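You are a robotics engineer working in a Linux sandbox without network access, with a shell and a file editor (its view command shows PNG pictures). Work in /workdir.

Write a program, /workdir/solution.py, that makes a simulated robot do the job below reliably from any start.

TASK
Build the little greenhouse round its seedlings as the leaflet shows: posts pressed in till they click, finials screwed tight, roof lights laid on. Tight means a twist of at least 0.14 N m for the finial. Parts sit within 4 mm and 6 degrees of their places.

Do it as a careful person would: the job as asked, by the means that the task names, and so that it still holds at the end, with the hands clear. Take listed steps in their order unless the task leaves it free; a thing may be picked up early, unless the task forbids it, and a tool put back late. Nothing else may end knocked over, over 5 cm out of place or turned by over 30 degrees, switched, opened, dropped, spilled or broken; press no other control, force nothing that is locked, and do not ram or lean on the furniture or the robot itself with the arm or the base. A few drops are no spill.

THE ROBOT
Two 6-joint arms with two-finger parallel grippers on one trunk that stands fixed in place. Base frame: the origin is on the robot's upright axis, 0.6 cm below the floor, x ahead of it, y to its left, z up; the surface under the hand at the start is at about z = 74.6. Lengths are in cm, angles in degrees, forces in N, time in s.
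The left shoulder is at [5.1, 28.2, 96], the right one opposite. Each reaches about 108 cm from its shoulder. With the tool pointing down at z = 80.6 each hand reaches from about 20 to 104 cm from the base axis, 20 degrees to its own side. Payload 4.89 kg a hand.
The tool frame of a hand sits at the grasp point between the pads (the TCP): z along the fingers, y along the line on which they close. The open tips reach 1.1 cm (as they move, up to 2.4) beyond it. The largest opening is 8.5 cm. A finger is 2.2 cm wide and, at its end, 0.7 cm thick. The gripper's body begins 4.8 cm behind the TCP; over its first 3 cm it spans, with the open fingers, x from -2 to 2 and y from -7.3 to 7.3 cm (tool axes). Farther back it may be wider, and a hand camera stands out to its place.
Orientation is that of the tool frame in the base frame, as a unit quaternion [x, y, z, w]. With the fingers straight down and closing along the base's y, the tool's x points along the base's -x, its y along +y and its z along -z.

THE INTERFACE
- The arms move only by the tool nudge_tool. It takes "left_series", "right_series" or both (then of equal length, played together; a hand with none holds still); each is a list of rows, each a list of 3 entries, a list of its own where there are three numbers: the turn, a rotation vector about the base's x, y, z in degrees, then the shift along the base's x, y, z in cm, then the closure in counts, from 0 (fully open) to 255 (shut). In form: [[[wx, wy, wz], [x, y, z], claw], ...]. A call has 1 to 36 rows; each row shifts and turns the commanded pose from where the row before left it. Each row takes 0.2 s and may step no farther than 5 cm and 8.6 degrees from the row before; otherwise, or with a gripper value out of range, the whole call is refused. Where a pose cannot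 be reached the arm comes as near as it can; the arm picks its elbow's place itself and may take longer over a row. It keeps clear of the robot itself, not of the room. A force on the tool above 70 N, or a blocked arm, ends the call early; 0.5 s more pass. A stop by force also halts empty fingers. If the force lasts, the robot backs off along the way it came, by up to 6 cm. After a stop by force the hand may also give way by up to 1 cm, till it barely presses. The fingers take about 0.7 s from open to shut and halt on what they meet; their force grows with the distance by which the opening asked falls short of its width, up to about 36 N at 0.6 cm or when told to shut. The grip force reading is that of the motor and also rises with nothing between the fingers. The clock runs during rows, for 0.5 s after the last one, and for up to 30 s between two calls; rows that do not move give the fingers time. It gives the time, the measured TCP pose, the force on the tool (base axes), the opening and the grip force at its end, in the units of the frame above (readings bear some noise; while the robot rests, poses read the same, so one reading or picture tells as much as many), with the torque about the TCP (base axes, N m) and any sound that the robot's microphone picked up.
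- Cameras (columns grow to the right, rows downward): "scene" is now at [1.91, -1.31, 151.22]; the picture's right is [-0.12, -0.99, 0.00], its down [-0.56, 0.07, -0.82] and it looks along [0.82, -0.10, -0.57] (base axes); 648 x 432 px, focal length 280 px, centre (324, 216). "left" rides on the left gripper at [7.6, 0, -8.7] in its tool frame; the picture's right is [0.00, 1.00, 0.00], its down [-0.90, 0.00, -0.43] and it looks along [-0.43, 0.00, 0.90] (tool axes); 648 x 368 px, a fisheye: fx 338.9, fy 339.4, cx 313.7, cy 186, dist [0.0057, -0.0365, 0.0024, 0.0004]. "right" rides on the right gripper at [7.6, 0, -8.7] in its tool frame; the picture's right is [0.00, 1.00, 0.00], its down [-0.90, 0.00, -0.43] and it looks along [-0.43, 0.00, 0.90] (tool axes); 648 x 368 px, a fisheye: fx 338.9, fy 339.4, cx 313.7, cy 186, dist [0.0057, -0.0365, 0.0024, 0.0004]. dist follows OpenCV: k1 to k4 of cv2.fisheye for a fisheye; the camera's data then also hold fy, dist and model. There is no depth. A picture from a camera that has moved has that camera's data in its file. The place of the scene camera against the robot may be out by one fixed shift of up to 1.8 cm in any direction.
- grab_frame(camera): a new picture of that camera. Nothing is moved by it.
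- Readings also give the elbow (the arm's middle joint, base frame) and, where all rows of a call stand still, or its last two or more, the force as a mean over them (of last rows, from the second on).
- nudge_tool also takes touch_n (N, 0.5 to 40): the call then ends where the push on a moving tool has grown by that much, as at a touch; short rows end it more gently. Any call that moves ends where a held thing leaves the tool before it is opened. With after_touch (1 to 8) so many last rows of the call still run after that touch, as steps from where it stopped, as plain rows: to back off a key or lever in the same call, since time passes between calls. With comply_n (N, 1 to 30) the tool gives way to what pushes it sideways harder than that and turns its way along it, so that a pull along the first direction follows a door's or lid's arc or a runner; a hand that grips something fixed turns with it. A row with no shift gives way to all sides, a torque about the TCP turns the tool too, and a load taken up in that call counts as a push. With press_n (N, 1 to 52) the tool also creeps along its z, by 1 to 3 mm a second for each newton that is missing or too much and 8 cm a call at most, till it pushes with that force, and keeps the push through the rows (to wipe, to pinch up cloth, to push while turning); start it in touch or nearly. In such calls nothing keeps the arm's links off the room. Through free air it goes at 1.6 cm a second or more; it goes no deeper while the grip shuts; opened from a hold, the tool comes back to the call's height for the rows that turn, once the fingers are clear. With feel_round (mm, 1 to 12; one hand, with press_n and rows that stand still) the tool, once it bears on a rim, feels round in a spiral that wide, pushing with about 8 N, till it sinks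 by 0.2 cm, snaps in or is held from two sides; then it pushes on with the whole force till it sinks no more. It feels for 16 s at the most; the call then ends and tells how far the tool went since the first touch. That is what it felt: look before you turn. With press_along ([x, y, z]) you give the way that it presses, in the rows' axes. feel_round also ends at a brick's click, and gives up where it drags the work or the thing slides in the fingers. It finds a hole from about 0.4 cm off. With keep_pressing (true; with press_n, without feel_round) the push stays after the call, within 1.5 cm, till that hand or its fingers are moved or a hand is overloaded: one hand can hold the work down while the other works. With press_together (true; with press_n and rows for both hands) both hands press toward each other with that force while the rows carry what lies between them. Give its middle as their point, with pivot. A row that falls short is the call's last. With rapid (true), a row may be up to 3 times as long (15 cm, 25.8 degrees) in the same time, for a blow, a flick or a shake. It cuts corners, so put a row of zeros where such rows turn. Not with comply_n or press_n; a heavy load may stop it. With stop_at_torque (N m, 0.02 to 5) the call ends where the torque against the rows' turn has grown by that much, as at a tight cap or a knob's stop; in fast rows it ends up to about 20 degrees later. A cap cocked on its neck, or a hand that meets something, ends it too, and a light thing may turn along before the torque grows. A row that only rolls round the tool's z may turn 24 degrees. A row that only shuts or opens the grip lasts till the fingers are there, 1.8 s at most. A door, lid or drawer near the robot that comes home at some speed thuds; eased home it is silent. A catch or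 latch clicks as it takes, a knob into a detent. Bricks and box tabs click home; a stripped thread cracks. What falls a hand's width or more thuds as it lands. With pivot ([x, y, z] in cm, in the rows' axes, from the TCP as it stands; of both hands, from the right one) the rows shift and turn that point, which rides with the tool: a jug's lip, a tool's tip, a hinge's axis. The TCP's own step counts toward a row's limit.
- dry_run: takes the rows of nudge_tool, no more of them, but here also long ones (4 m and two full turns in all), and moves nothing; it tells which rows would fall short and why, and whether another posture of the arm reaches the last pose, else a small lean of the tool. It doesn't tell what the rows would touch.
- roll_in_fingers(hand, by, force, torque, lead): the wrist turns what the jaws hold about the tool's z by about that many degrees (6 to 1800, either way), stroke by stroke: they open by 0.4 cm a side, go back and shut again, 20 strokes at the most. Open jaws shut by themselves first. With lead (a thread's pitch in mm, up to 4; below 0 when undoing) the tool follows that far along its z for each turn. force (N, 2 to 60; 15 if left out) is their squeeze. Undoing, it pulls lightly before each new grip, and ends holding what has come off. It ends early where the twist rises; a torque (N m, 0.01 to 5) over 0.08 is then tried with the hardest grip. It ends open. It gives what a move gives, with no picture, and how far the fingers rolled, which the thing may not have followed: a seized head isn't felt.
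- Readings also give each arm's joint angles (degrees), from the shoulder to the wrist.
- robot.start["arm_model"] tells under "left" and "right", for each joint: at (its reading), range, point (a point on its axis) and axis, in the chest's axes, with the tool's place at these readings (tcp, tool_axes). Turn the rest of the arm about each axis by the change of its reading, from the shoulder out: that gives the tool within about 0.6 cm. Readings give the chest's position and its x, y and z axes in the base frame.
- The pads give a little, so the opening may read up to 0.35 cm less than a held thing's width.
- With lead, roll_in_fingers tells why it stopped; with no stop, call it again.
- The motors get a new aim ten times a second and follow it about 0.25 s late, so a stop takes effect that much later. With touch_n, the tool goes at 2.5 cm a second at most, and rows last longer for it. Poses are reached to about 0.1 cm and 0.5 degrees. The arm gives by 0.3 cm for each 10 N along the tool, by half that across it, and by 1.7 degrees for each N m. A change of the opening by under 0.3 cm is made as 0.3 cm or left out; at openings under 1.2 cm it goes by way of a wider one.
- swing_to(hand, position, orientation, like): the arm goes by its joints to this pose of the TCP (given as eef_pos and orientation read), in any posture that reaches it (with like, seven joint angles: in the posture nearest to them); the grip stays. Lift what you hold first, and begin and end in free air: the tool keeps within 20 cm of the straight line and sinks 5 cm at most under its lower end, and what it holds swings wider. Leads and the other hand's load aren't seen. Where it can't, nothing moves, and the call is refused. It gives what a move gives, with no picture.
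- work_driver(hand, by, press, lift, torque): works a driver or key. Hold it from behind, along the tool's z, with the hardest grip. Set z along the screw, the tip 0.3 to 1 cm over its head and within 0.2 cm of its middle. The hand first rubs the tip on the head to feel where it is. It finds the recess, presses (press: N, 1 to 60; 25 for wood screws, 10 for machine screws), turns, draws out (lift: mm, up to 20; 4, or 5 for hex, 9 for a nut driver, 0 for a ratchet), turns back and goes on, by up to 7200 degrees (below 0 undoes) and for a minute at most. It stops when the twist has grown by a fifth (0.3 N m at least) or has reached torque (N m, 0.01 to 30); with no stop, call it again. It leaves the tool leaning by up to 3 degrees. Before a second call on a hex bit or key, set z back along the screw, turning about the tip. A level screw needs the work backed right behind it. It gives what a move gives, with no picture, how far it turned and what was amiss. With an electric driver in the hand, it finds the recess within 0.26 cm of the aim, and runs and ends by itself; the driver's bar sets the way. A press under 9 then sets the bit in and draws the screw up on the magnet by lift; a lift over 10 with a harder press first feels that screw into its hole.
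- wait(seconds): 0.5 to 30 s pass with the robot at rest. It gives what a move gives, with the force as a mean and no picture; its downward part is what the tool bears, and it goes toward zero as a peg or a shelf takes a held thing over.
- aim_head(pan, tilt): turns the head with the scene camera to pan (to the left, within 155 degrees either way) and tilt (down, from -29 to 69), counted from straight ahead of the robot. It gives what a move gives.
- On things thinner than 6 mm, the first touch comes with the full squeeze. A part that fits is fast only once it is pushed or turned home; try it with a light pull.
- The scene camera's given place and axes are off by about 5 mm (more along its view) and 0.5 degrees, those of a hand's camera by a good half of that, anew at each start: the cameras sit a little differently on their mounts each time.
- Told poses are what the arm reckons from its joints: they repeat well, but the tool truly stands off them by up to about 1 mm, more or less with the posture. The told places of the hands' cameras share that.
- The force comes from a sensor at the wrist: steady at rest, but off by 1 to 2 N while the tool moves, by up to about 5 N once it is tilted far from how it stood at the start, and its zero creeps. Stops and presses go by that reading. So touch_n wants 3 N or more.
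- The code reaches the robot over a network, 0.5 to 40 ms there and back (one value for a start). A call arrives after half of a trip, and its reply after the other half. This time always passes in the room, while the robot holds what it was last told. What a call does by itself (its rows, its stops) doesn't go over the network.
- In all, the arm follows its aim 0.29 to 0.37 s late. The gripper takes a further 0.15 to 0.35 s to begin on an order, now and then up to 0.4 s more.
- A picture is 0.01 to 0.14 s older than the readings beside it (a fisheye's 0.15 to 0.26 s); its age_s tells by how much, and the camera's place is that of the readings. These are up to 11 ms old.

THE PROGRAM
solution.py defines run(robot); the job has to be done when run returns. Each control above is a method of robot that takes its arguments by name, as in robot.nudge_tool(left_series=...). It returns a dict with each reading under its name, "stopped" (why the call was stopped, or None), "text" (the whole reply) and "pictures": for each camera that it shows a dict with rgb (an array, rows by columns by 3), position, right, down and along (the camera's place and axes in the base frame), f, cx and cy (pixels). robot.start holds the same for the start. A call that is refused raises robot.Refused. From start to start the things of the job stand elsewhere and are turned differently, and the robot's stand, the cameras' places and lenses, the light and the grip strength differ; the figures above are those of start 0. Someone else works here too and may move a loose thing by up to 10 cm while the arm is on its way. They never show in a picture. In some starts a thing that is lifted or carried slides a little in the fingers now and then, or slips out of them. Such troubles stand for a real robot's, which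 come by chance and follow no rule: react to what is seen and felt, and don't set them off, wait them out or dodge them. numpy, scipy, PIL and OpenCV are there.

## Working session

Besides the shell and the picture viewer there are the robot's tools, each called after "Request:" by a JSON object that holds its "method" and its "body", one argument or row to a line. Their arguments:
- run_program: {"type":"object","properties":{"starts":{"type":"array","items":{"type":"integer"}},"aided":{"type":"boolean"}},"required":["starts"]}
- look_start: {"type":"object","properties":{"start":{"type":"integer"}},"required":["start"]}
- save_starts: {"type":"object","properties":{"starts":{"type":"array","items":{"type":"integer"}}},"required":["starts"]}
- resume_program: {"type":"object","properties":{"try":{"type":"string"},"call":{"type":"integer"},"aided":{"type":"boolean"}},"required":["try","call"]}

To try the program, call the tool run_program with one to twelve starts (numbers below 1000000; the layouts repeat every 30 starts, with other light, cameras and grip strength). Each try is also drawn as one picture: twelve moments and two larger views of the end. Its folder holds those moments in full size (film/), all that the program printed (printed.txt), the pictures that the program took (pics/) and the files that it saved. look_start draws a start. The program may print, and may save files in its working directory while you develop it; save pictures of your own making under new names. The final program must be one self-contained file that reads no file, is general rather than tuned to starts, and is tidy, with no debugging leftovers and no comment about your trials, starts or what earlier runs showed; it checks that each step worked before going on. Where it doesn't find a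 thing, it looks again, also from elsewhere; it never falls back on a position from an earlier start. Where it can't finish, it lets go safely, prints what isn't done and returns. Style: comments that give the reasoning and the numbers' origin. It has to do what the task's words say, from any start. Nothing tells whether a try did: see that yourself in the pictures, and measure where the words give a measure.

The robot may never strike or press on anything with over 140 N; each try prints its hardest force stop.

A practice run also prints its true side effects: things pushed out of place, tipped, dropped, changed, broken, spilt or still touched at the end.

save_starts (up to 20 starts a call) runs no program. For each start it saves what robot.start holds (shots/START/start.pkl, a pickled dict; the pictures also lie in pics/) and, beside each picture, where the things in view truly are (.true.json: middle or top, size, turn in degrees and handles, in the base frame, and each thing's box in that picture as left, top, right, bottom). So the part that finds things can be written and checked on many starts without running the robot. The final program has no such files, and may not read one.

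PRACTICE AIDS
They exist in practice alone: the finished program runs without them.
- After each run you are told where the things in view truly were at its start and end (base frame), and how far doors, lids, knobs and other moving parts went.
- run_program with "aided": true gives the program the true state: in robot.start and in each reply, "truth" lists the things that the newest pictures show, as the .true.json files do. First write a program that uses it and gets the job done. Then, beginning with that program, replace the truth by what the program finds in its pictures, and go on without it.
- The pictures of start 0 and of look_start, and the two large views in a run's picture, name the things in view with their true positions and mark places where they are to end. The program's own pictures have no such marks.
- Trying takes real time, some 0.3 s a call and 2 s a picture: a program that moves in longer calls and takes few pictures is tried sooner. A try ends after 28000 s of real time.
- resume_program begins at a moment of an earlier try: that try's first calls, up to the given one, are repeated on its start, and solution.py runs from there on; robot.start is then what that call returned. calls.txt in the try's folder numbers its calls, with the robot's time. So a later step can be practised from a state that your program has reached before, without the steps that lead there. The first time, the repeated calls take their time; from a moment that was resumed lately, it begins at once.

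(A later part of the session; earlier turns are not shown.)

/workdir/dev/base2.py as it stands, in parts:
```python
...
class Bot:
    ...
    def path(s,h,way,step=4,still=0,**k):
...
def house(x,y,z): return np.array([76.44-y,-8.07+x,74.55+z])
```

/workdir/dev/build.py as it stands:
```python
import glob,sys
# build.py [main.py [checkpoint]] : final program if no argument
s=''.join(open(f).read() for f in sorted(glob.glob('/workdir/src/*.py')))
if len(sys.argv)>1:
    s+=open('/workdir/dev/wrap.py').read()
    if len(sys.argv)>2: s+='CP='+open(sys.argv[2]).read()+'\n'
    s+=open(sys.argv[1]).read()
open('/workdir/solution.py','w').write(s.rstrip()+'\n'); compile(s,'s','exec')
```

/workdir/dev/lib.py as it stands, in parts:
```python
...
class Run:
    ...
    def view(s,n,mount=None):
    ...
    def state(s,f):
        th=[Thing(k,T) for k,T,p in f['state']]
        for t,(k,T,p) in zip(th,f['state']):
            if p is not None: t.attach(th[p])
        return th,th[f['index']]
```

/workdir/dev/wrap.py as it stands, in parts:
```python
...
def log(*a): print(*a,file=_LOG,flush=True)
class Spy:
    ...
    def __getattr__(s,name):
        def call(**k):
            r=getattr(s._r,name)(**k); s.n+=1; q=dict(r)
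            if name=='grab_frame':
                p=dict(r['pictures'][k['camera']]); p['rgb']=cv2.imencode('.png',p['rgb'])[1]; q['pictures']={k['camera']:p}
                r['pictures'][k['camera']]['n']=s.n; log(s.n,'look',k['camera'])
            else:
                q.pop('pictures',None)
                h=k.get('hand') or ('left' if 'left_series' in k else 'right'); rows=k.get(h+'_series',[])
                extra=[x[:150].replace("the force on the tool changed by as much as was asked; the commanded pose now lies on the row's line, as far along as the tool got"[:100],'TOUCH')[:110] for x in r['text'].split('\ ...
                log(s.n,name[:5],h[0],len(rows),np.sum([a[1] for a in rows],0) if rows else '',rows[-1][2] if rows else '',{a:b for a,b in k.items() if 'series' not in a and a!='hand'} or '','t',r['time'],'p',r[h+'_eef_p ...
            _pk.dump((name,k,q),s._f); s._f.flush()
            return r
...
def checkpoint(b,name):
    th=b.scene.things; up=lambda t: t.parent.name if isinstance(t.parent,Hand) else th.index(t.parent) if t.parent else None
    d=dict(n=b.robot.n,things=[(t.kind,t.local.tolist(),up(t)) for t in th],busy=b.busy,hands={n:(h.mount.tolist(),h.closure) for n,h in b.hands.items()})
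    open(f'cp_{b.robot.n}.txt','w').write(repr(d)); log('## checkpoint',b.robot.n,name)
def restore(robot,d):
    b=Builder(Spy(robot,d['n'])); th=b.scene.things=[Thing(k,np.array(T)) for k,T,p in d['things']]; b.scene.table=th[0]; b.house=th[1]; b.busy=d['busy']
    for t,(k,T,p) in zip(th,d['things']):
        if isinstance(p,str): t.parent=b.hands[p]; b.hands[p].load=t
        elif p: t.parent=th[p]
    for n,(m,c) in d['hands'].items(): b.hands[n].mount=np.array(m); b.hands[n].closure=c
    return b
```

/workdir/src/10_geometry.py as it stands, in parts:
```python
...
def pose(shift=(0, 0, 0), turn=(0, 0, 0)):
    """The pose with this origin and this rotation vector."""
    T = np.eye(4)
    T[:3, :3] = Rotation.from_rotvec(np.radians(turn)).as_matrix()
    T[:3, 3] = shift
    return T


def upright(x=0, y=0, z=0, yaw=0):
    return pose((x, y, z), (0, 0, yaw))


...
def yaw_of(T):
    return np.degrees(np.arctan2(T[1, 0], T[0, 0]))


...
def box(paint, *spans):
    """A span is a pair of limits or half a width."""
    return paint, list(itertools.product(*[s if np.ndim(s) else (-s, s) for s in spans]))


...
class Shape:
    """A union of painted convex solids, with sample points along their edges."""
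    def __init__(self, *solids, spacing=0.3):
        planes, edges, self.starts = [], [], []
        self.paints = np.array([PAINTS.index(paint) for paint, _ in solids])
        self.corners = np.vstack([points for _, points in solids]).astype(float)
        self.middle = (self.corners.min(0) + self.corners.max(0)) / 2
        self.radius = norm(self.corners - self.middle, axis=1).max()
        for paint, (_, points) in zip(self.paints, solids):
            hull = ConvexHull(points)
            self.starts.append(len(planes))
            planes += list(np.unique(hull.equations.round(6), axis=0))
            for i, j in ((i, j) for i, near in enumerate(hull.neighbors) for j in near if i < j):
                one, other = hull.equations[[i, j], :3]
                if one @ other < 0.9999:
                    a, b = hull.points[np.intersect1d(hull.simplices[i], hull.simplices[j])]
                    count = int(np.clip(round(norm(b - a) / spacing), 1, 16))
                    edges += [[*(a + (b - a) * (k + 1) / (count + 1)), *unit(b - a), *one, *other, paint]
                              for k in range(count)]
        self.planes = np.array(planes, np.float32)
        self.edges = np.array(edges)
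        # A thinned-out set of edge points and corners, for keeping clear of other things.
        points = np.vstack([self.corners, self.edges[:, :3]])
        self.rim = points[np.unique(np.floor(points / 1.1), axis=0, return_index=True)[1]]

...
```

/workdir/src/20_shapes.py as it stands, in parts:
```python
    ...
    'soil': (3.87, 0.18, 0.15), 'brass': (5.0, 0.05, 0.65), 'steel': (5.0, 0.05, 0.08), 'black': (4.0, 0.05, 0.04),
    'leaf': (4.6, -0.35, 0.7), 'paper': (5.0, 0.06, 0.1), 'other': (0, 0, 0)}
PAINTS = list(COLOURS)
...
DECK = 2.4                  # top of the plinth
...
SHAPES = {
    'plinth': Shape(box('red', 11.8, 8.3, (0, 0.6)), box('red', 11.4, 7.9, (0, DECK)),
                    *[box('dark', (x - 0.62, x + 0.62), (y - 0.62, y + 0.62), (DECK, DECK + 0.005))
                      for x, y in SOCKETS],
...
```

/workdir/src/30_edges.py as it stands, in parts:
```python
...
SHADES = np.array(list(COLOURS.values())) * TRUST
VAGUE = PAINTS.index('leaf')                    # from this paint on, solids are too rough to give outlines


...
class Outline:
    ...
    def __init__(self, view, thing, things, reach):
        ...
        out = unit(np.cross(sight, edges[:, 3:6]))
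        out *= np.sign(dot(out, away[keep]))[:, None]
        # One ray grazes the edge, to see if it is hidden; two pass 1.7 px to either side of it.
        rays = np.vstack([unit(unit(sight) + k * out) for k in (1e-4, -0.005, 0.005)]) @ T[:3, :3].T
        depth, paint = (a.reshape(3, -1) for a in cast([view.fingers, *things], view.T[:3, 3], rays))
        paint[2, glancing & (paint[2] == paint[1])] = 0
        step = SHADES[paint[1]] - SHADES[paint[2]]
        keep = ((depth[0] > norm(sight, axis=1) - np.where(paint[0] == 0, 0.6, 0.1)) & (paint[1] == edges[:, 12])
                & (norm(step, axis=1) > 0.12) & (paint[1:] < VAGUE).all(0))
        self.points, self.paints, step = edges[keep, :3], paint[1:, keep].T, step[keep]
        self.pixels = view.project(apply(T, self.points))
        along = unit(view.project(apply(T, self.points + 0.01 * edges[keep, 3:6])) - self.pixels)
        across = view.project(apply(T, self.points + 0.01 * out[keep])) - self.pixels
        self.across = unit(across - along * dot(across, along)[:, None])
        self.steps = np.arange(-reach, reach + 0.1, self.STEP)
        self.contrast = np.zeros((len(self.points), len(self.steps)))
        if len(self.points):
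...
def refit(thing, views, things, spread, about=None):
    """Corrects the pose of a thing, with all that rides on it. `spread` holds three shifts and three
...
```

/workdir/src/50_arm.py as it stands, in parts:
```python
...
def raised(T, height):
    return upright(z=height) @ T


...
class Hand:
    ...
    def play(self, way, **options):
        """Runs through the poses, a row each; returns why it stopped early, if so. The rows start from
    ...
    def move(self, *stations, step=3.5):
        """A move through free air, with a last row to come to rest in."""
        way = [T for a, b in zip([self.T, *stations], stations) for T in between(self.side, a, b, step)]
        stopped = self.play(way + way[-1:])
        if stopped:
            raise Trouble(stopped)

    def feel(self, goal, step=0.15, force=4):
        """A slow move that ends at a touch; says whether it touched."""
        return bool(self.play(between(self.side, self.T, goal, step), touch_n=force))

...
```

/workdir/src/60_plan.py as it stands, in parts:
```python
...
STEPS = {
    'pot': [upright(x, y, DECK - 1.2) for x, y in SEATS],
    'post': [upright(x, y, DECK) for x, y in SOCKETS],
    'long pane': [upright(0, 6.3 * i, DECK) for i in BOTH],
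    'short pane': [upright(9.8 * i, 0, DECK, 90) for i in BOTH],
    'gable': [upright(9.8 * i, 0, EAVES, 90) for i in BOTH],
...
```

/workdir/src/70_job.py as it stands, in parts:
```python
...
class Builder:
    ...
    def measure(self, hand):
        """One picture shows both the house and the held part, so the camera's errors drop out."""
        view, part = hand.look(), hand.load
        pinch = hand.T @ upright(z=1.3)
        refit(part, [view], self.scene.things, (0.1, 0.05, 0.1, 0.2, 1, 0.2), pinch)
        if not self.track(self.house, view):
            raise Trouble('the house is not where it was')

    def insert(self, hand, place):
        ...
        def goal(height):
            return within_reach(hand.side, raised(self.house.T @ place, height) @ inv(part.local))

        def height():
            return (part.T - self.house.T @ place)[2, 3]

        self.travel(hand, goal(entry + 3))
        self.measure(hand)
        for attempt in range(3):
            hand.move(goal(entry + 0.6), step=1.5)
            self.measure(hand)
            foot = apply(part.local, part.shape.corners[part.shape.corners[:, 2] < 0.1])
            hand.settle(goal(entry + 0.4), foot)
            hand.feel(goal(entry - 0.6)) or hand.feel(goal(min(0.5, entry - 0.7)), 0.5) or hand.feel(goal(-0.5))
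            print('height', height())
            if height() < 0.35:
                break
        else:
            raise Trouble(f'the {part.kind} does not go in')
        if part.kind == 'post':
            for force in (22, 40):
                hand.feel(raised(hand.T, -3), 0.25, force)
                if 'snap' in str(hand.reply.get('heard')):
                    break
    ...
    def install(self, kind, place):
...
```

View /workdir/view/m.png

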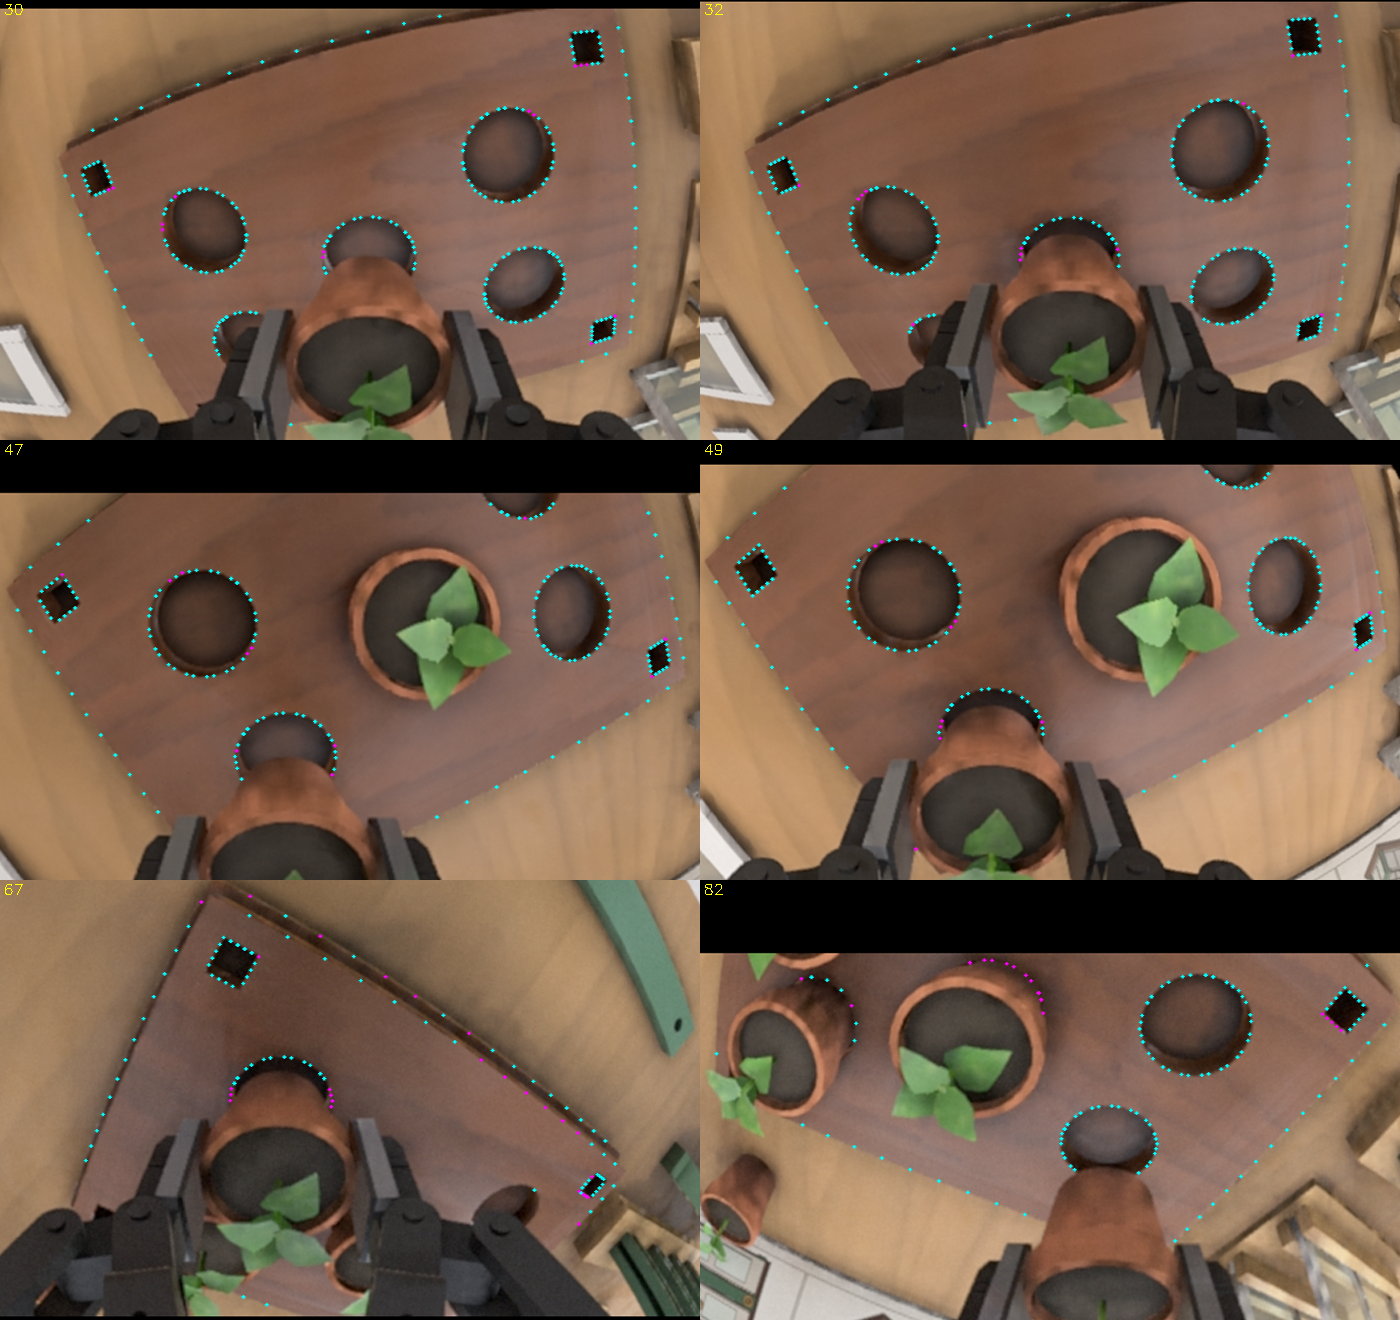

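```bash
cd /workdir && python - <<'EOF'
import re
def sub(f,a,b,n=1):
    s=open(f).read(); assert a in s,(f,a); open(f,'w').write(s.replace(a,b,n))
sub('src/20_shapes.py',"""    'leaf': (4.6, -0.35, 0.7), 'paper'""","""    'skirting': (3.8, 0.4, 0.38), 'leaf': (4.6, -0.35, 0.7), 'paper'""")
sub('src/20_shapes.py',"""Shape(box('red', 11.8, 8.3, (0, 0.6)), box('red', 11.4, 7.9, (0, DECK)),
""","""Shape(box('skirting', 11.8, 8.3, (0, 0.6)), box('skirting', 11.4, 7.9, (0, DECK - 0.005)),
                    box('red', 11.4, 7.9, (DECK - 0.005, DECK)),
""")
sub('src/30_edges.py',"""VAGUE = PAINTS.index('leaf')                    # from this paint on, solids are too rough to give outlines
""","""# The glossy skirting serves only as a background; solids of later paints are too rough even for that.
VAGUE = PAINTS.index('skirting')
""")
sub('src/30_edges.py',"(paint[1:] < VAGUE).all(0))","(paint[1] < VAGUE) & (paint[2] <= VAGUE))")
sub('src/10_geometry.py',"count = int(np.clip(round(norm(b - a) / spacing), 1, 16))","count = round(np.interp(norm(b - a) / spacing, (1, 12, 72), (1, 12, 32)))")
EOF
cat > dev/sub.py <<'EOF'
def sub(f,a,b,n=1):
    f=[x for x in __import__('glob').glob('/workdir/src/'+f+'*')+__import__('glob').glob('/workdir/'+f)][0]
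    s=open(f).read(); assert a in s,(f,a); open(f,'w').write(s.replace(a,b,n))
EOF
cat > /tmp/a.py <<'EOF'
import sys; sys.path.insert(0,'/workdir/dev')
from lib import *
r=Run('008_start16'); ims=[]; T0=None
for f in r.fits:
    th,t=r.state(f)
    if t.kind=='plinth':
        if T0 is None: T0=f['after']
        v=r.view(f['n']); out=[]
        for d in ((0,0),(.2,0),(0,.2),(0,-.2)):
            t.T=T0@upright(*d); fit=refit(t,[v],th,f['spread']); D=inv(T0)@t.T; out+=[D[:3,3].round(2),round(yaw_of(D),2),round(fit.share,2)]
        print(f['n'],fit.count,*out)
EOF
python /tmp/a.py
```

```text
30 286 [-0.    0.01  0.  ] -0.02 0.95 [0.   0.01 0.  ] -0.02 0.95 [0.   0.01 0.  ] -0.02 0.95 [0.   0.01 0.  ] -0.02 0.95
32 258 [-0.01  0.01  0.  ] -0.04 0.95 [-0.01  0.01  0.  ] -0.04 0.95 [-0.01  0.01  0.  ] -0.04 0.95 [-0.01  0.01  0.  ] -0.04 0.95
47 205 [0.   0.01 0.02] 0.04 0.94 [0.   0.01 0.02] 0.04 0.94 [0.   0.01 0.02] 0.04 0.94 [0.   0.01 0.02] 0.04 0.94
49 200 [0.01 0.   0.  ] 0.06 0.94 [0.01 0.   0.  ] 0.06 0.94 [0.01 0.   0.  ] 0.06 0.94 [0.01 0.   0.  ] 0.06 0.94
65 152 [-0.18 -0.06 -0.03] -0.04 0.93 [-0.17 -0.06 -0.03] -0.03 0.93 [-0.18 -0.06 -0.03] -0.03 0.92 [-0.18 -0.06 -0.03] -0.05 0.93
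67 128 [-0.15 -0.07  0.01] 0.02 0.93 [-0.14 -0.07  0.02] 0.02 0.93 [-0.15 -0.07  0.02] 0.02 0.93 [-0.15 -0.08  0.01] 0.01 0.92
82 155 [-0.13 -0.06 -0.02] -0.11 0.87 [-0.12 -0.06 -0.02] -0.1 0.87 [-0.13 -0.06 -0.02] -0.11 0.87 [-0.13 -0.06 -0.02] -0.1 0.87
84 143 [-0.1  -0.06  0.02] -0.05 0.78 [-0.1  -0.06  0.02] -0.05 0.78 [-0.11 -0.06  0.02] -0.07 0.8 [-0.1  -0.06  0.02] -0.04 0.78
102 168 [ 0.01 -0.04 -0.02] -0.03 0.92 [ 0.01 -0.04 -0.02] -0.03 0.93 [ 0.01 -0.04 -0.02] -0.04 0.92 [ 0.   -0.04 -0.02] -0.03 0.92
104 145 [0.02 0.01 0.03] 0.02 0.93 [0.03 0.01 0.03] 0.03 0.93 [0.03 0.01 0.03] 0.02 0.94 [0.02 0.   0.03] 0.03 0.93
117 80 [-0.05  0.06 -0.02] 0.18 0.94 [-0.05  0.06 -0.02] 0.16 0.94 [-0.05  0.06 -0.01] 0.17 0.94 [-0.05  0.05 -0.02] 0.18 0.94
119 73 [-0.05  0.04  0.01] 0.23 0.89 [-0.05  0.04  0.  ] 0.22 0.88 [-0.05  0.05  0.01] 0.22 0.89 [-0.05  0.04  0.  ] 0.21 0.89
136 152 [-0.11  0.02 -0.01] -0.29 0.8 [-0.11  0.02 -0.01] -0.28 0.81 [-0.11  0.03 -0.01] -0.29 0.8 [-0.11  0.02 -0.02] -0.28 0.8
138 127 [-0.09  0.05  0.01] -0.18 0.76 [ 0.02  0.03 -0.06] -0.13 0.71 [-0.01  0.04 -0.04] -0.13 0.73 [-0.02  0.04 -0.04] -0.14 0.74
145 133 [-0.12  0.04  0.01] -0.19 0.78 [-0.13  0.04  0.01] -0.19 0.78 [-0.05  0.03 -0.03] -0.13 0.78 [-0.08  0.03 -0.02] -0.15 0.8
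149 129 [-0.12  0.03 -0.01] -0.23 0.82 [-0.11  0.03 -0.02] -0.22 0.82 [-0.12  0.03 -0.01] -0.23 0.81 [-0.12  0.03 -0.02] -0.22 0.82
```

```bash
cd /workdir && python - <<'EOF'
import sys; sys.path.insert(0,'dev')
from sub import sub
sub('70',"""            hand.feel(goal(entry - 0.6)) or hand.feel(goal(min(0.5, entry - 0.7)), 0.5) or hand.feel(goal(-0.5))
            print('height', height())
""","""            if 'pane' in part.kind:
                half = part.shape.corners[:, 0].max()

                def dipped(level, back, rise):
                    corner = upright(half)
                    return raised(self.house.T @ place, level) @ upright(-back) @ corner @ pose(
                        turn=(0, np.degrees(rise / 2 / half), 0)) @ inv(corner) @ inv(part.local)

                hand.move(dipped(entry + 0.25, 0.15, 0.7))
                hand.feel(dipped(entry - 0.35, 0.15, 0.7))
                self.measure(hand)
                hand.move(dipped(entry - 0.35, -0.05, 0.7))
                self.measure(hand)
                hand.feel(goal(entry - 0.5))
                self.measure(hand)
            hand.feel(goal(entry - 0.6)) or hand.feel(goal(min(0.5, entry - 0.7)), 0.5) or hand.feel(goal(-0.5))
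            log('height', height())
            if height() > 0.35 and 'pane' not in part.kind:
                hand.play([hand.T] * 2, press_n=8, feel_round=4, press_along=[0, 0, -1])
                log('height', height())
""")
sub('dev/wrap.py',"""log(s.n,'look',k['camera'])""","""log(s.n,'look',k['camera']); s.truth=r.get('truth')""")
sub('dev/wrap.py',"""[:100],'TOUCH')[:110]""",""",'TOUCH').replace("the force on the tool changed by as much as was asked; the commanded pose now lies on the row's line, as far along as th",'TOUCH')[:200]""")
sub('dev/wrap.py',"x[:150].replace","x.replace")
EOF
grep -a -o 'the force on the tool changed[^\n]\{0,200\}' runs/008_start16/calls.pkl | head -1
cat > dev/e2.py <<'EOF'
def run(robot):
    b=restore(robot,CP)
    for k in STEPS:
        done=sum(t.kind==k and t.parent is b.house for t in b.scene.things)
        for p in STEPS[k][done:]:
            b.install(k,p); checkpoint(b,k)
EOF
python dev/build.py dev/e2.py runs/008_start16/cp_109.txt
```

```text
the force on the tool changed by as much as was asked; the comma
```

Request:
{"method": "resume_program", "body": {
  "try": "runs/008_start16",
  "call": 109,
  "aided": true
}}

```text
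start 16: the program crashed; ended at 357 s after 123 calls; force stops 0; side effects: gh long1 is still touched; picture: runs/009_start16/film.png
truly, at the start (base frame, cm): greenhouse plinth middle [80.6, 12.5, 75.4], turned -82.0 degrees; potted seedling middle [97.6, 4.3, 77.3], turned 14.0 degrees; potted seedling middle [76.0, -10.0, 77.3], turned 147.0 degrees; potted seedling middle [69.7, -23.4, 77.3], turned -24.0 degrees; potted seedling middle [82.3, -39.8, 77.3], turned 68.0 degrees; potted seedling middle [66.8, -13.0, 77.3], turned -50.0 degrees; long pane middle [94.6, 36.2, 79.7], turned -88.0 degrees; short pane middle [85.6, 35.8, 79.7], turned -88.0 degrees; long pane middle [90.1, 36.0, 79.7], turned -88.0 degrees; short pane middle [81.1, 35.6, 79.7], turned -88.0 degrees; gable middle [61.9, 41.3, 77.5], turned 8.0 degrees; roof light middle [87.4, -19.4, 75.6], turned -87.0 degrees; gable middle [66.9, 37.2, 77.5], turned 6.0 degrees; roof light middle [106.0, -16.3, 75.6], turned -167.0 degrees; ridge beam middle [63.3, 9.9, 74.7], turned 86.0 degrees; corner post middle [71.1, 45.0, 80.8], turned -79.0 degrees
truly, at the end (base frame, cm): greenhouse plinth middle [80.5, 12.5, 75.4], turned -82.0 degrees; potted seedling middle [76.8, 18.0, 78.5], turned 36.0 degrees; potted seedling middle [84.1, 7.0, 78.5], turned 155.0 degrees; potted seedling middle [78.7, 6.2, 78.5], turned 14.0 degrees; potted seedling middle [82.4, 18.8, 78.5], turned 121.0 degrees; potted seedling middle [80.5, 12.5, 78.5], turned -27.0 degrees; long pane middle [94.6, 36.2, 79.7], turned -88.0 degrees; short pane middle [85.6, 35.8, 79.7], turned -88.0 degrees; long pane middle [86.8, 12.8, 91.6], turned 98.0 degrees; short pane middle [81.1, 35.6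, 79.7], turned -88.0 degrees; gable middle [61.9, 41.3, 77.5], turned 8.0 degrees; roof light middle [87.4, -19.4, 75.6], turned -87.0 degrees; gable middle [66.9, 37.2, 77.5], turned 6.0 degrees; roof light middle [106.0, -16.3, 75.6], turned -167.0 degrees; ridge beam middle [63.3, 9.9, 74.7], turned 86.0 degrees; corner post middle [85.4, 23.1, 81.4], turned -172.0 degrees
Traceback (most recent call last):
  File "solution.py", line 1227, in run
    b.install(k,p); checkpoint(b,k)
    ~~~~~~~~~^^^^^
  File "solution.py", line 1207, in w
    return fn(self,*a,**k)
  File "solution.py", line 1165, in install
    self.insert(hand, place @ carry.put_turn)
    ~~~~~~~~~~~^^^^^^^^^^^^^^^^^^^^^^^^^^^^^^
  File "solution.py", line 1207, in w
    return fn(self,*a,**k)
  File "solution.py", line 1119, in insert
    raise Trouble(f'the {part.kind} does not go in')
<run_path>.Trouble: the long pane does not go in
```

```bash
cd /workdir && grep -n 'height\|snap\|feel_round\|##' runs/009_start16/log.txt | cut -c1-200; awk '/install long/{f=1} f' runs/009_start16/log.txt | cut -c1-190 | head -52
```

```text
26:height -0.04618574736608139
27:126 nudge l 12 [ 0.  0. -3.] 255 {'touch_n': 22} t 217.9 p [88.01, 3.66, 86.03] F [5.8, -0.4, 2.8] T [-0.05, 0.22, -0.08] w 1.8 heard: snap stopped in row 8 (left hand): TOUCH
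31:## checkpoint 128 post
58:height 0.1014112614996634
59:146 nudge l 12 [ 0.  0. -3.] 255 {'touch_n': 22} t 248.4 p [75.65, 1.94, 85.89] F [-1.2, 3.7, 0.1] T [-0.05, -0.06, 0.01] w 1.8 heard: snap stopped in row 6 (left hand): TOUCH
63:## checkpoint 148 post
87:height -0.043704809468309236
88:163 nudge l 12 [ 0.  0. -3.] 255 {'touch_n': 22} t 276.8 p [85.35, 23.11, 86.18] F [3.1, 0.0, 0.9] T [0.1, -0.12, 0.05] w 1.8 heard: snap stopped in row 7 (left hand): TOUCH
92:## checkpoint 165 post
116:height 0.10601129753574412
117:180 nudge l 12 [ 0.  0. -3.] 255 {'touch_n': 22} t 301.2 p [72.9, 21.39, 85.99] F [0.9, 0.0, 1.1] T [0.04, 0.03, -0.06] w 1.8 heard: snap stopped in row 7 (left hand): TOUCH
121:## checkpoint 182 post
159:height 9.953783926189544
182:height 9.994105407495027
205:height 9.833314366849436
>> install long pane [ 0.  -6.3  2.4]|0
>> grasp long pane[90.09 35.87 74.77] left tilt 0 cost 0.8
183 nudge l 14 [17.51  8.77  1.82] 201  t 307.5 p [90.33, 30.11, 92.26] F [0.4, -0.8, -0.4] T [0.12, 0.06, 0.01] w 1.8
184 look left
   fit 184 pane rack  [-0.1   0.09  0.    0.    0.    0.02] +- [0.01 0.01 0.   0.   0.   0.06] share 0.81 of 355
   fit 184 long pane  [-0.04  0.01  0.   -0.08  0.07  0.03] +- [0.04 0.03 0.   0.17 0.22 0.09] share 0.96 of 138
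185 nudge l 3 [ 0.1   0.15 -3.55] 201  t 308.9 p [90.42, 30.32, 88.7] F [-0.1, -0.2, -0.3] T [0.04, -0.01, 0.02] w 1.8
186 nudge l 12 [ 0.01 -0.06 -4.49] 201 {'touch_n': 4} t 312.0 p [90.47, 30.3, 84.28] F [-0.4, -0.1, 0.6] T [0.02, -0.03, 0.01] w 1.8
187 nudge l 1 [0. 0. 0.] 255  t 313.3 p [90.47, 30.3, 84.28] F [-0.1, -0.2, 0.3] T [0.03, 0.02, 0.01] w 0.39
188 nudge l 4 [0.  0.  4.5] 255  t 314.8 p [90.43, 30.27, 88.76] F [0.8, -0.1, -0.7] T [-0.02, 0.11, -0.01] w 0.39
>> insert  [ 0.  -6.3  2.4]|0
189 nudge l 27 [ -4.47 -11.13  10.31] 255  t 321.1 p [86.01, 19.21, 99.11] F [0.3, -0.2, -0.3] T [0.07, 0.04, 0.0] w 0.39
190 look left
   fit 190 long pane held [ 0.05 -0.04 -0.01 -0.11  0.09  0.02] +- [0.07 0.01 0.1  0.11 0.56 0.14] share 0.56 of 82
   fit 190 plinth  [ 0.05  0.05 -0.01  0.    0.   -0.05] +- [0.01 0.01 0.03 0.   0.   0.08] share 0.75 of 235
191 nudge l 3 [-0.05 -0.07 -2.46] 255  t 322.5 p [85.98, 19.14, 96.61] F [0.3, -0.3, 0.1] T [0.08, 0.05, 0.0] w 0.39
192 look left
   fit 192 long pane held [ 0.31 -0.01 -0.04  0.15  1.19 -0.18] +- [0.07 0.01 0.1  0.1  0.87 0.13] share 0.90 of 80
   fit 192 plinth  [ 0.03 -0.04  0.03  0.    0.   -0.1 ] +- [0.01 0.01 0.03 0.   0.   0.07] share 0.78 of 239
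193 nudge l 1 [ 0.07 -0.26 -0.16] 255  t 323.6 p [86.0, 18.85, 96.48] F [0.2, 0.0, -0.8] T [0.04, 0.04, 0.01] w 0.39
194 nudge l 1 [ 0.05  0.03 -0.03] 255  t 324.4 p [86.11, 18.89, 96.45] F [0.0, -0.4, -0.4] T [0.08, 0.01, 0.01] w 0.39
195 nudge l 1 [-0.06 -0.01 -0.  ] 255  t 325.3 p [85.99, 18.88, 96.43] F [0.2, -0.6, -0.5] T [0.11, 0.05, 0.0] w 0.39
196 nudge l 1 [ 0.06 -0.    0.02] 255  t 326.2 p [86.09, 18.91, 96.44] F [0.3, -0.4, -0.9] T [0.09, 0.05, 0.0] w 0.39
197 nudge l 2 [-0.07  0.18 -0.  ] 255  t 327.3 p [85.99, 19.01, 96.49] F [0.5, -0.1, -0.8] T [0.04, 0.08, -0.01] w 0.39
198 nudge l 5 [ 0.03  0.08 -0.65] 255 {'touch_n': 4} t 329.5 p [86.06, 19.2, 95.86] F [0.3, 0.6, 0.4] T [0.06, 0.06, 0.01] w 0.39 stopped in row 5 (left hand): TOUCH
199 look left
   fit 199 long pane held [ 0.14  0.01 -0.04  0.13  0.64 -0.19] +- [0.07 0.01 0.1  0.1  0.89 0.14] share 0.80 of 79
   fit 199 plinth  [ 0.02 -0.02  0.    0.    0.    0.17] +- [0.01 0.01 0.03 0.   0.   0.07] share 0.67 of 266
200 nudge l 2 [-0.06  0.   -0.05] 255  t 330.7 p [85.95, 19.18, 95.88] F [0.3, 2.4, 0.2] T [0.09, 0.07, 0.04] w 0.39
201 look left
   fit 201 long pane held [ 0.05  0.01 -0.03 -0.01  0.5  -0.07] +- [0.07 0.01 0.1  0.11 0.91 0.12] share 0.77 of 78
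   fit 201 plinth  [0.01 0.   0.01 0.   0.   0.08] +- [0.01 0.01 0.03 0.   0.   0.07] share 0.70 of 268
202 nudge l 4 [ 0.1  -0.41 -0.38] 255 {'touch_n': 4} t 332.0 p [86.07, 19.15, 95.93] F [0.5, 1.3, 0.5] T [0.03, -0.03, 0.08] w 0.39 stopped in row 3 (left hand): TOUCH
203 look left
   fit 203 long pane held [ 0.05 -0.04 -0.02  0.03  0.19 -0.05] +- [0.07 0.01 0.09 0.1  0.88 0.12] share 0.83 of 81
   fit 203 plinth  [ 0.05  0.01 -0.02  0.    0.    0.14] +- [0.01 0.01 0.03 0.   0.   0.07] share 0.70 of 260
204 nudge l 5 [-0.01 -0.37 -0.57] 255 {'touch_n': 4} t 333.4 p [86.04, 19.19, 95.86] F [0.2, 0.8, 0.7] T [-0.05, 0.05, -0.03] w 0.39 stopped in row 3 (left hand): TOUCH
height 9.953783926189544
205 nudge l 2 [ 0.02 -0.41  0.7 ] 255  t 334.5 p [85.96, 18.82, 96.56] F [0.1, -0.1, -0.8] T [0.05, 0.02, -0.01] w 0.39
206 look left
   fit 206 long pane held [-0.    0.04 -0.02 -0.03 -0.03 -0.  ] +- [0.06 0.01 0.09 0.1  0.61 0.14] share 0.77 of 81
   fit 206 plinth  [-0.09 -0.    0.02  0.    0.   -0.36] +- [0.01 0.01 0.03 0.   0.   0.07] share 0.73 of 237
207 nudge l 1 [ 0.12 -0.16 -0.2 ] 255  t 335.5 p [86.12, 18.62, 96.35] F [-0.4, 0.0, -1.1] T [0.04, -0.03, 0.0] w 0.39
208 nudge l 1 [-0.04  0.04  0.01] 255  t 336.4 p [86.11, 18.62, 96.36] F [0.0, -0.4, -0.6] T [0.09, 0.02, 0.01] w 0.39
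209 nudge l 1 [-0.03  0.04  0.  ] 255  t 337.3 p [86.1, 18.73, 96.33] F [0.3, -0.8, -0.1] T [0.15, 0.05, 0.0] w 0.39
210 nudge l 1 [-0.02 -0.07  0.03] 255  t 338.2 p [86.06, 18.63, 96.42] F [-0.2, 0.3, -0.7] T [0.01, 0.0, -0.01] w 0.39
211 nudge l 2 [-0.01  0.23 -0.06] 255  t 339.3 p [86.06, 18.86, 96.42] F [0.1, 0.6, -0.9] T [-0.03, 0.03, 0.0] w 0.39
212 nudge l 5 [-0.01  0.   -0.66] 255 {'touch_n': 4} t 340.9 p [86.1, 18.9, 95.69] F [0.4, 0.1, 0.3] T [0.0, 0.05, 0.01] w 0.39
213 look left
   fit 213 long pane held [ 0.01 -0.02 -0.02  0.02  0.05 -0.02] +- [0.06 0.01 0.1  0.11 0.63 0.13] share 0.71 of 82
   fit 213 plinth  [ 0.03 -0.   -0.01  0.    0.    0.06] +- [0.01 0.01 0.03 0.   0.   0.07] share 0.72 of 276
214 nudge l 2 [-0.07  0.19  0.04] 255  t 342.2 p [85.99, 19.09, 95.71] F [-0.3, -0.2, -0.6] T [0.07, -0.03, 0.0] w 0.39
```

```bash
cd /workdir && awk '/install long/{f=1} f' runs/009_start16/log.txt | cut -c1-190 | tail -n +53 | grep -v 'nudge l 1 '; python dev/vz.py 009_start16 190,192,213,217 230 100 400 260 'long pane,post'
```

```text
215 look left
   fit 215 long pane held [ 0.03  0.   -0.01  0.07  0.43 -0.01] +- [0.07 0.01 0.1  0.1  0.9  0.12] share 0.83 of 78
   fit 215 plinth  [ 0.02  0.04 -0.04  0.    0.   -0.01] +- [0.01 0.01 0.03 0.   0.   0.07] share 0.67 of 289
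216 nudge l 4 [ 0.06 -0.41 -0.32] 255 {'touch_n': 4} t 343.7 p [86.0, 18.9, 95.76] F [0.3, -0.4, 0.7] T [-0.23, 0.01, -0.01] w 0.39 stopped in row 4 (left hand): TOUCH
217 look left
   fit 217 long pane held [-0.04  0.03 -0.02 -0.03 -0.37  0.05] +- [0.06 0.01 0.09 0.11 0.64 0.13] share 0.70 of 83
   fit 217 plinth  [ 0.   -0.04  0.02  0.    0.    0.08] +- [0.01 0.01 0.03 0.   0.   0.07] share 0.69 of 268
218 nudge l 4 [ 0.05 -0.18 -0.47] 255 {'touch_n': 4} t 345.0 p [86.02, 18.91, 95.77] F [-0.2, -0.5, -0.2] T [0.04, -0.03, 0.01] w 0.39 stopped in row 3 (left hand): TOUCH
height 9.994105407495027
219 nudge l 2 [ 0.03 -0.19  0.72] 255  t 346.1 p [85.95, 18.85, 96.42] F [0.5, 0.3, -0.3] T [0.01, 0.08, -0.02] w 0.39
220 look left
   fit 220 long pane held [ 0.    0.   -0.01 -0.07  0.12  0.  ] +- [0.07 0.01 0.1  0.11 0.91 0.14] share 0.77 of 79
   fit 220 plinth  [ 0.02  0.03 -0.03  0.    0.   -0.12] +- [0.01 0.01 0.03 0.   0.   0.08] share 0.62 of 233
225 nudge l 2 [ 0.03  0.31 -0.04] 255  t 350.9 p [86.08, 18.94, 96.24] F [-0.1, -0.5, -0.2] T [0.11, 0.0, 0.01] w 0.39
226 nudge l 4 [-0.08 -0.01 -0.59] 255 {'touch_n': 4} t 352.4 p [85.93, 18.9, 95.61] F [0.2, 0.0, -0.6] T [0.04, 0.04, 0.01] w 0.39
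227 look left
   fit 227 long pane held [ 0.02 -0.02 -0.01  0.06  0.39 -0.01] +- [0.06 0.01 0.09 0.1  0.54 0.13] share 0.76 of 83
   fit 227 plinth  [-0.07 -0.   -0.01  0.    0.    0.09] +- [0.01 0.01 0.03 0.   0.   0.06] share 0.73 of 279
228 nudge l 2 [0.06 0.16 0.02] 255  t 353.6 p [86.02, 19.14, 95.6] F [0.1, -0.6, -1.0] T [0.13, 0.02, 0.02] w 0.39
229 look left
   fit 229 long pane held [-0.02 -0.02 -0.01 -0.06  0.31  0.03] +- [0.07 0.01 0.1  0.11 0.89 0.12] share 0.81 of 77
   fit 229 plinth  [ 0.01 -0.01  0.01  0.    0.    0.08] +- [0.01 0.01 0.03 0.   0.   0.07] share 0.68 of 290
230 nudge l 4 [ 0.04 -0.43 -0.28] 255 {'touch_n': 4} t 355.2 p [86.07, 18.87, 95.57] F [0.8, -0.4, 1.1] T [-0.17, 0.1, -0.01] w 0.39 stopped in row 4 (left hand): TOUCH
231 look left
   fit 231 long pane held [-0.01  0.04 -0.02  0.01 -0.13 -0.02] +- [0.06 0.01 0.09 0.11 0.58 0.13] share 0.72 of 82
   fit 231 plinth  [ 0.09 -0.06  0.02  0.    0.   -0.06] +- [0.01 0.01 0.03 0.   0.   0.06] share 0.71 of 274
232 nudge l 3 [-0.   -0.07 -0.35] 255 {'touch_n': 4} t 356.6 p [86.01, 18.86, 95.6] F [0.4, 0.0, 0.3] T [-0.15, 0.04, 0.0] w 0.39 stopped in row 3 (left hand): TOUCH
height 9.833314366849436
```

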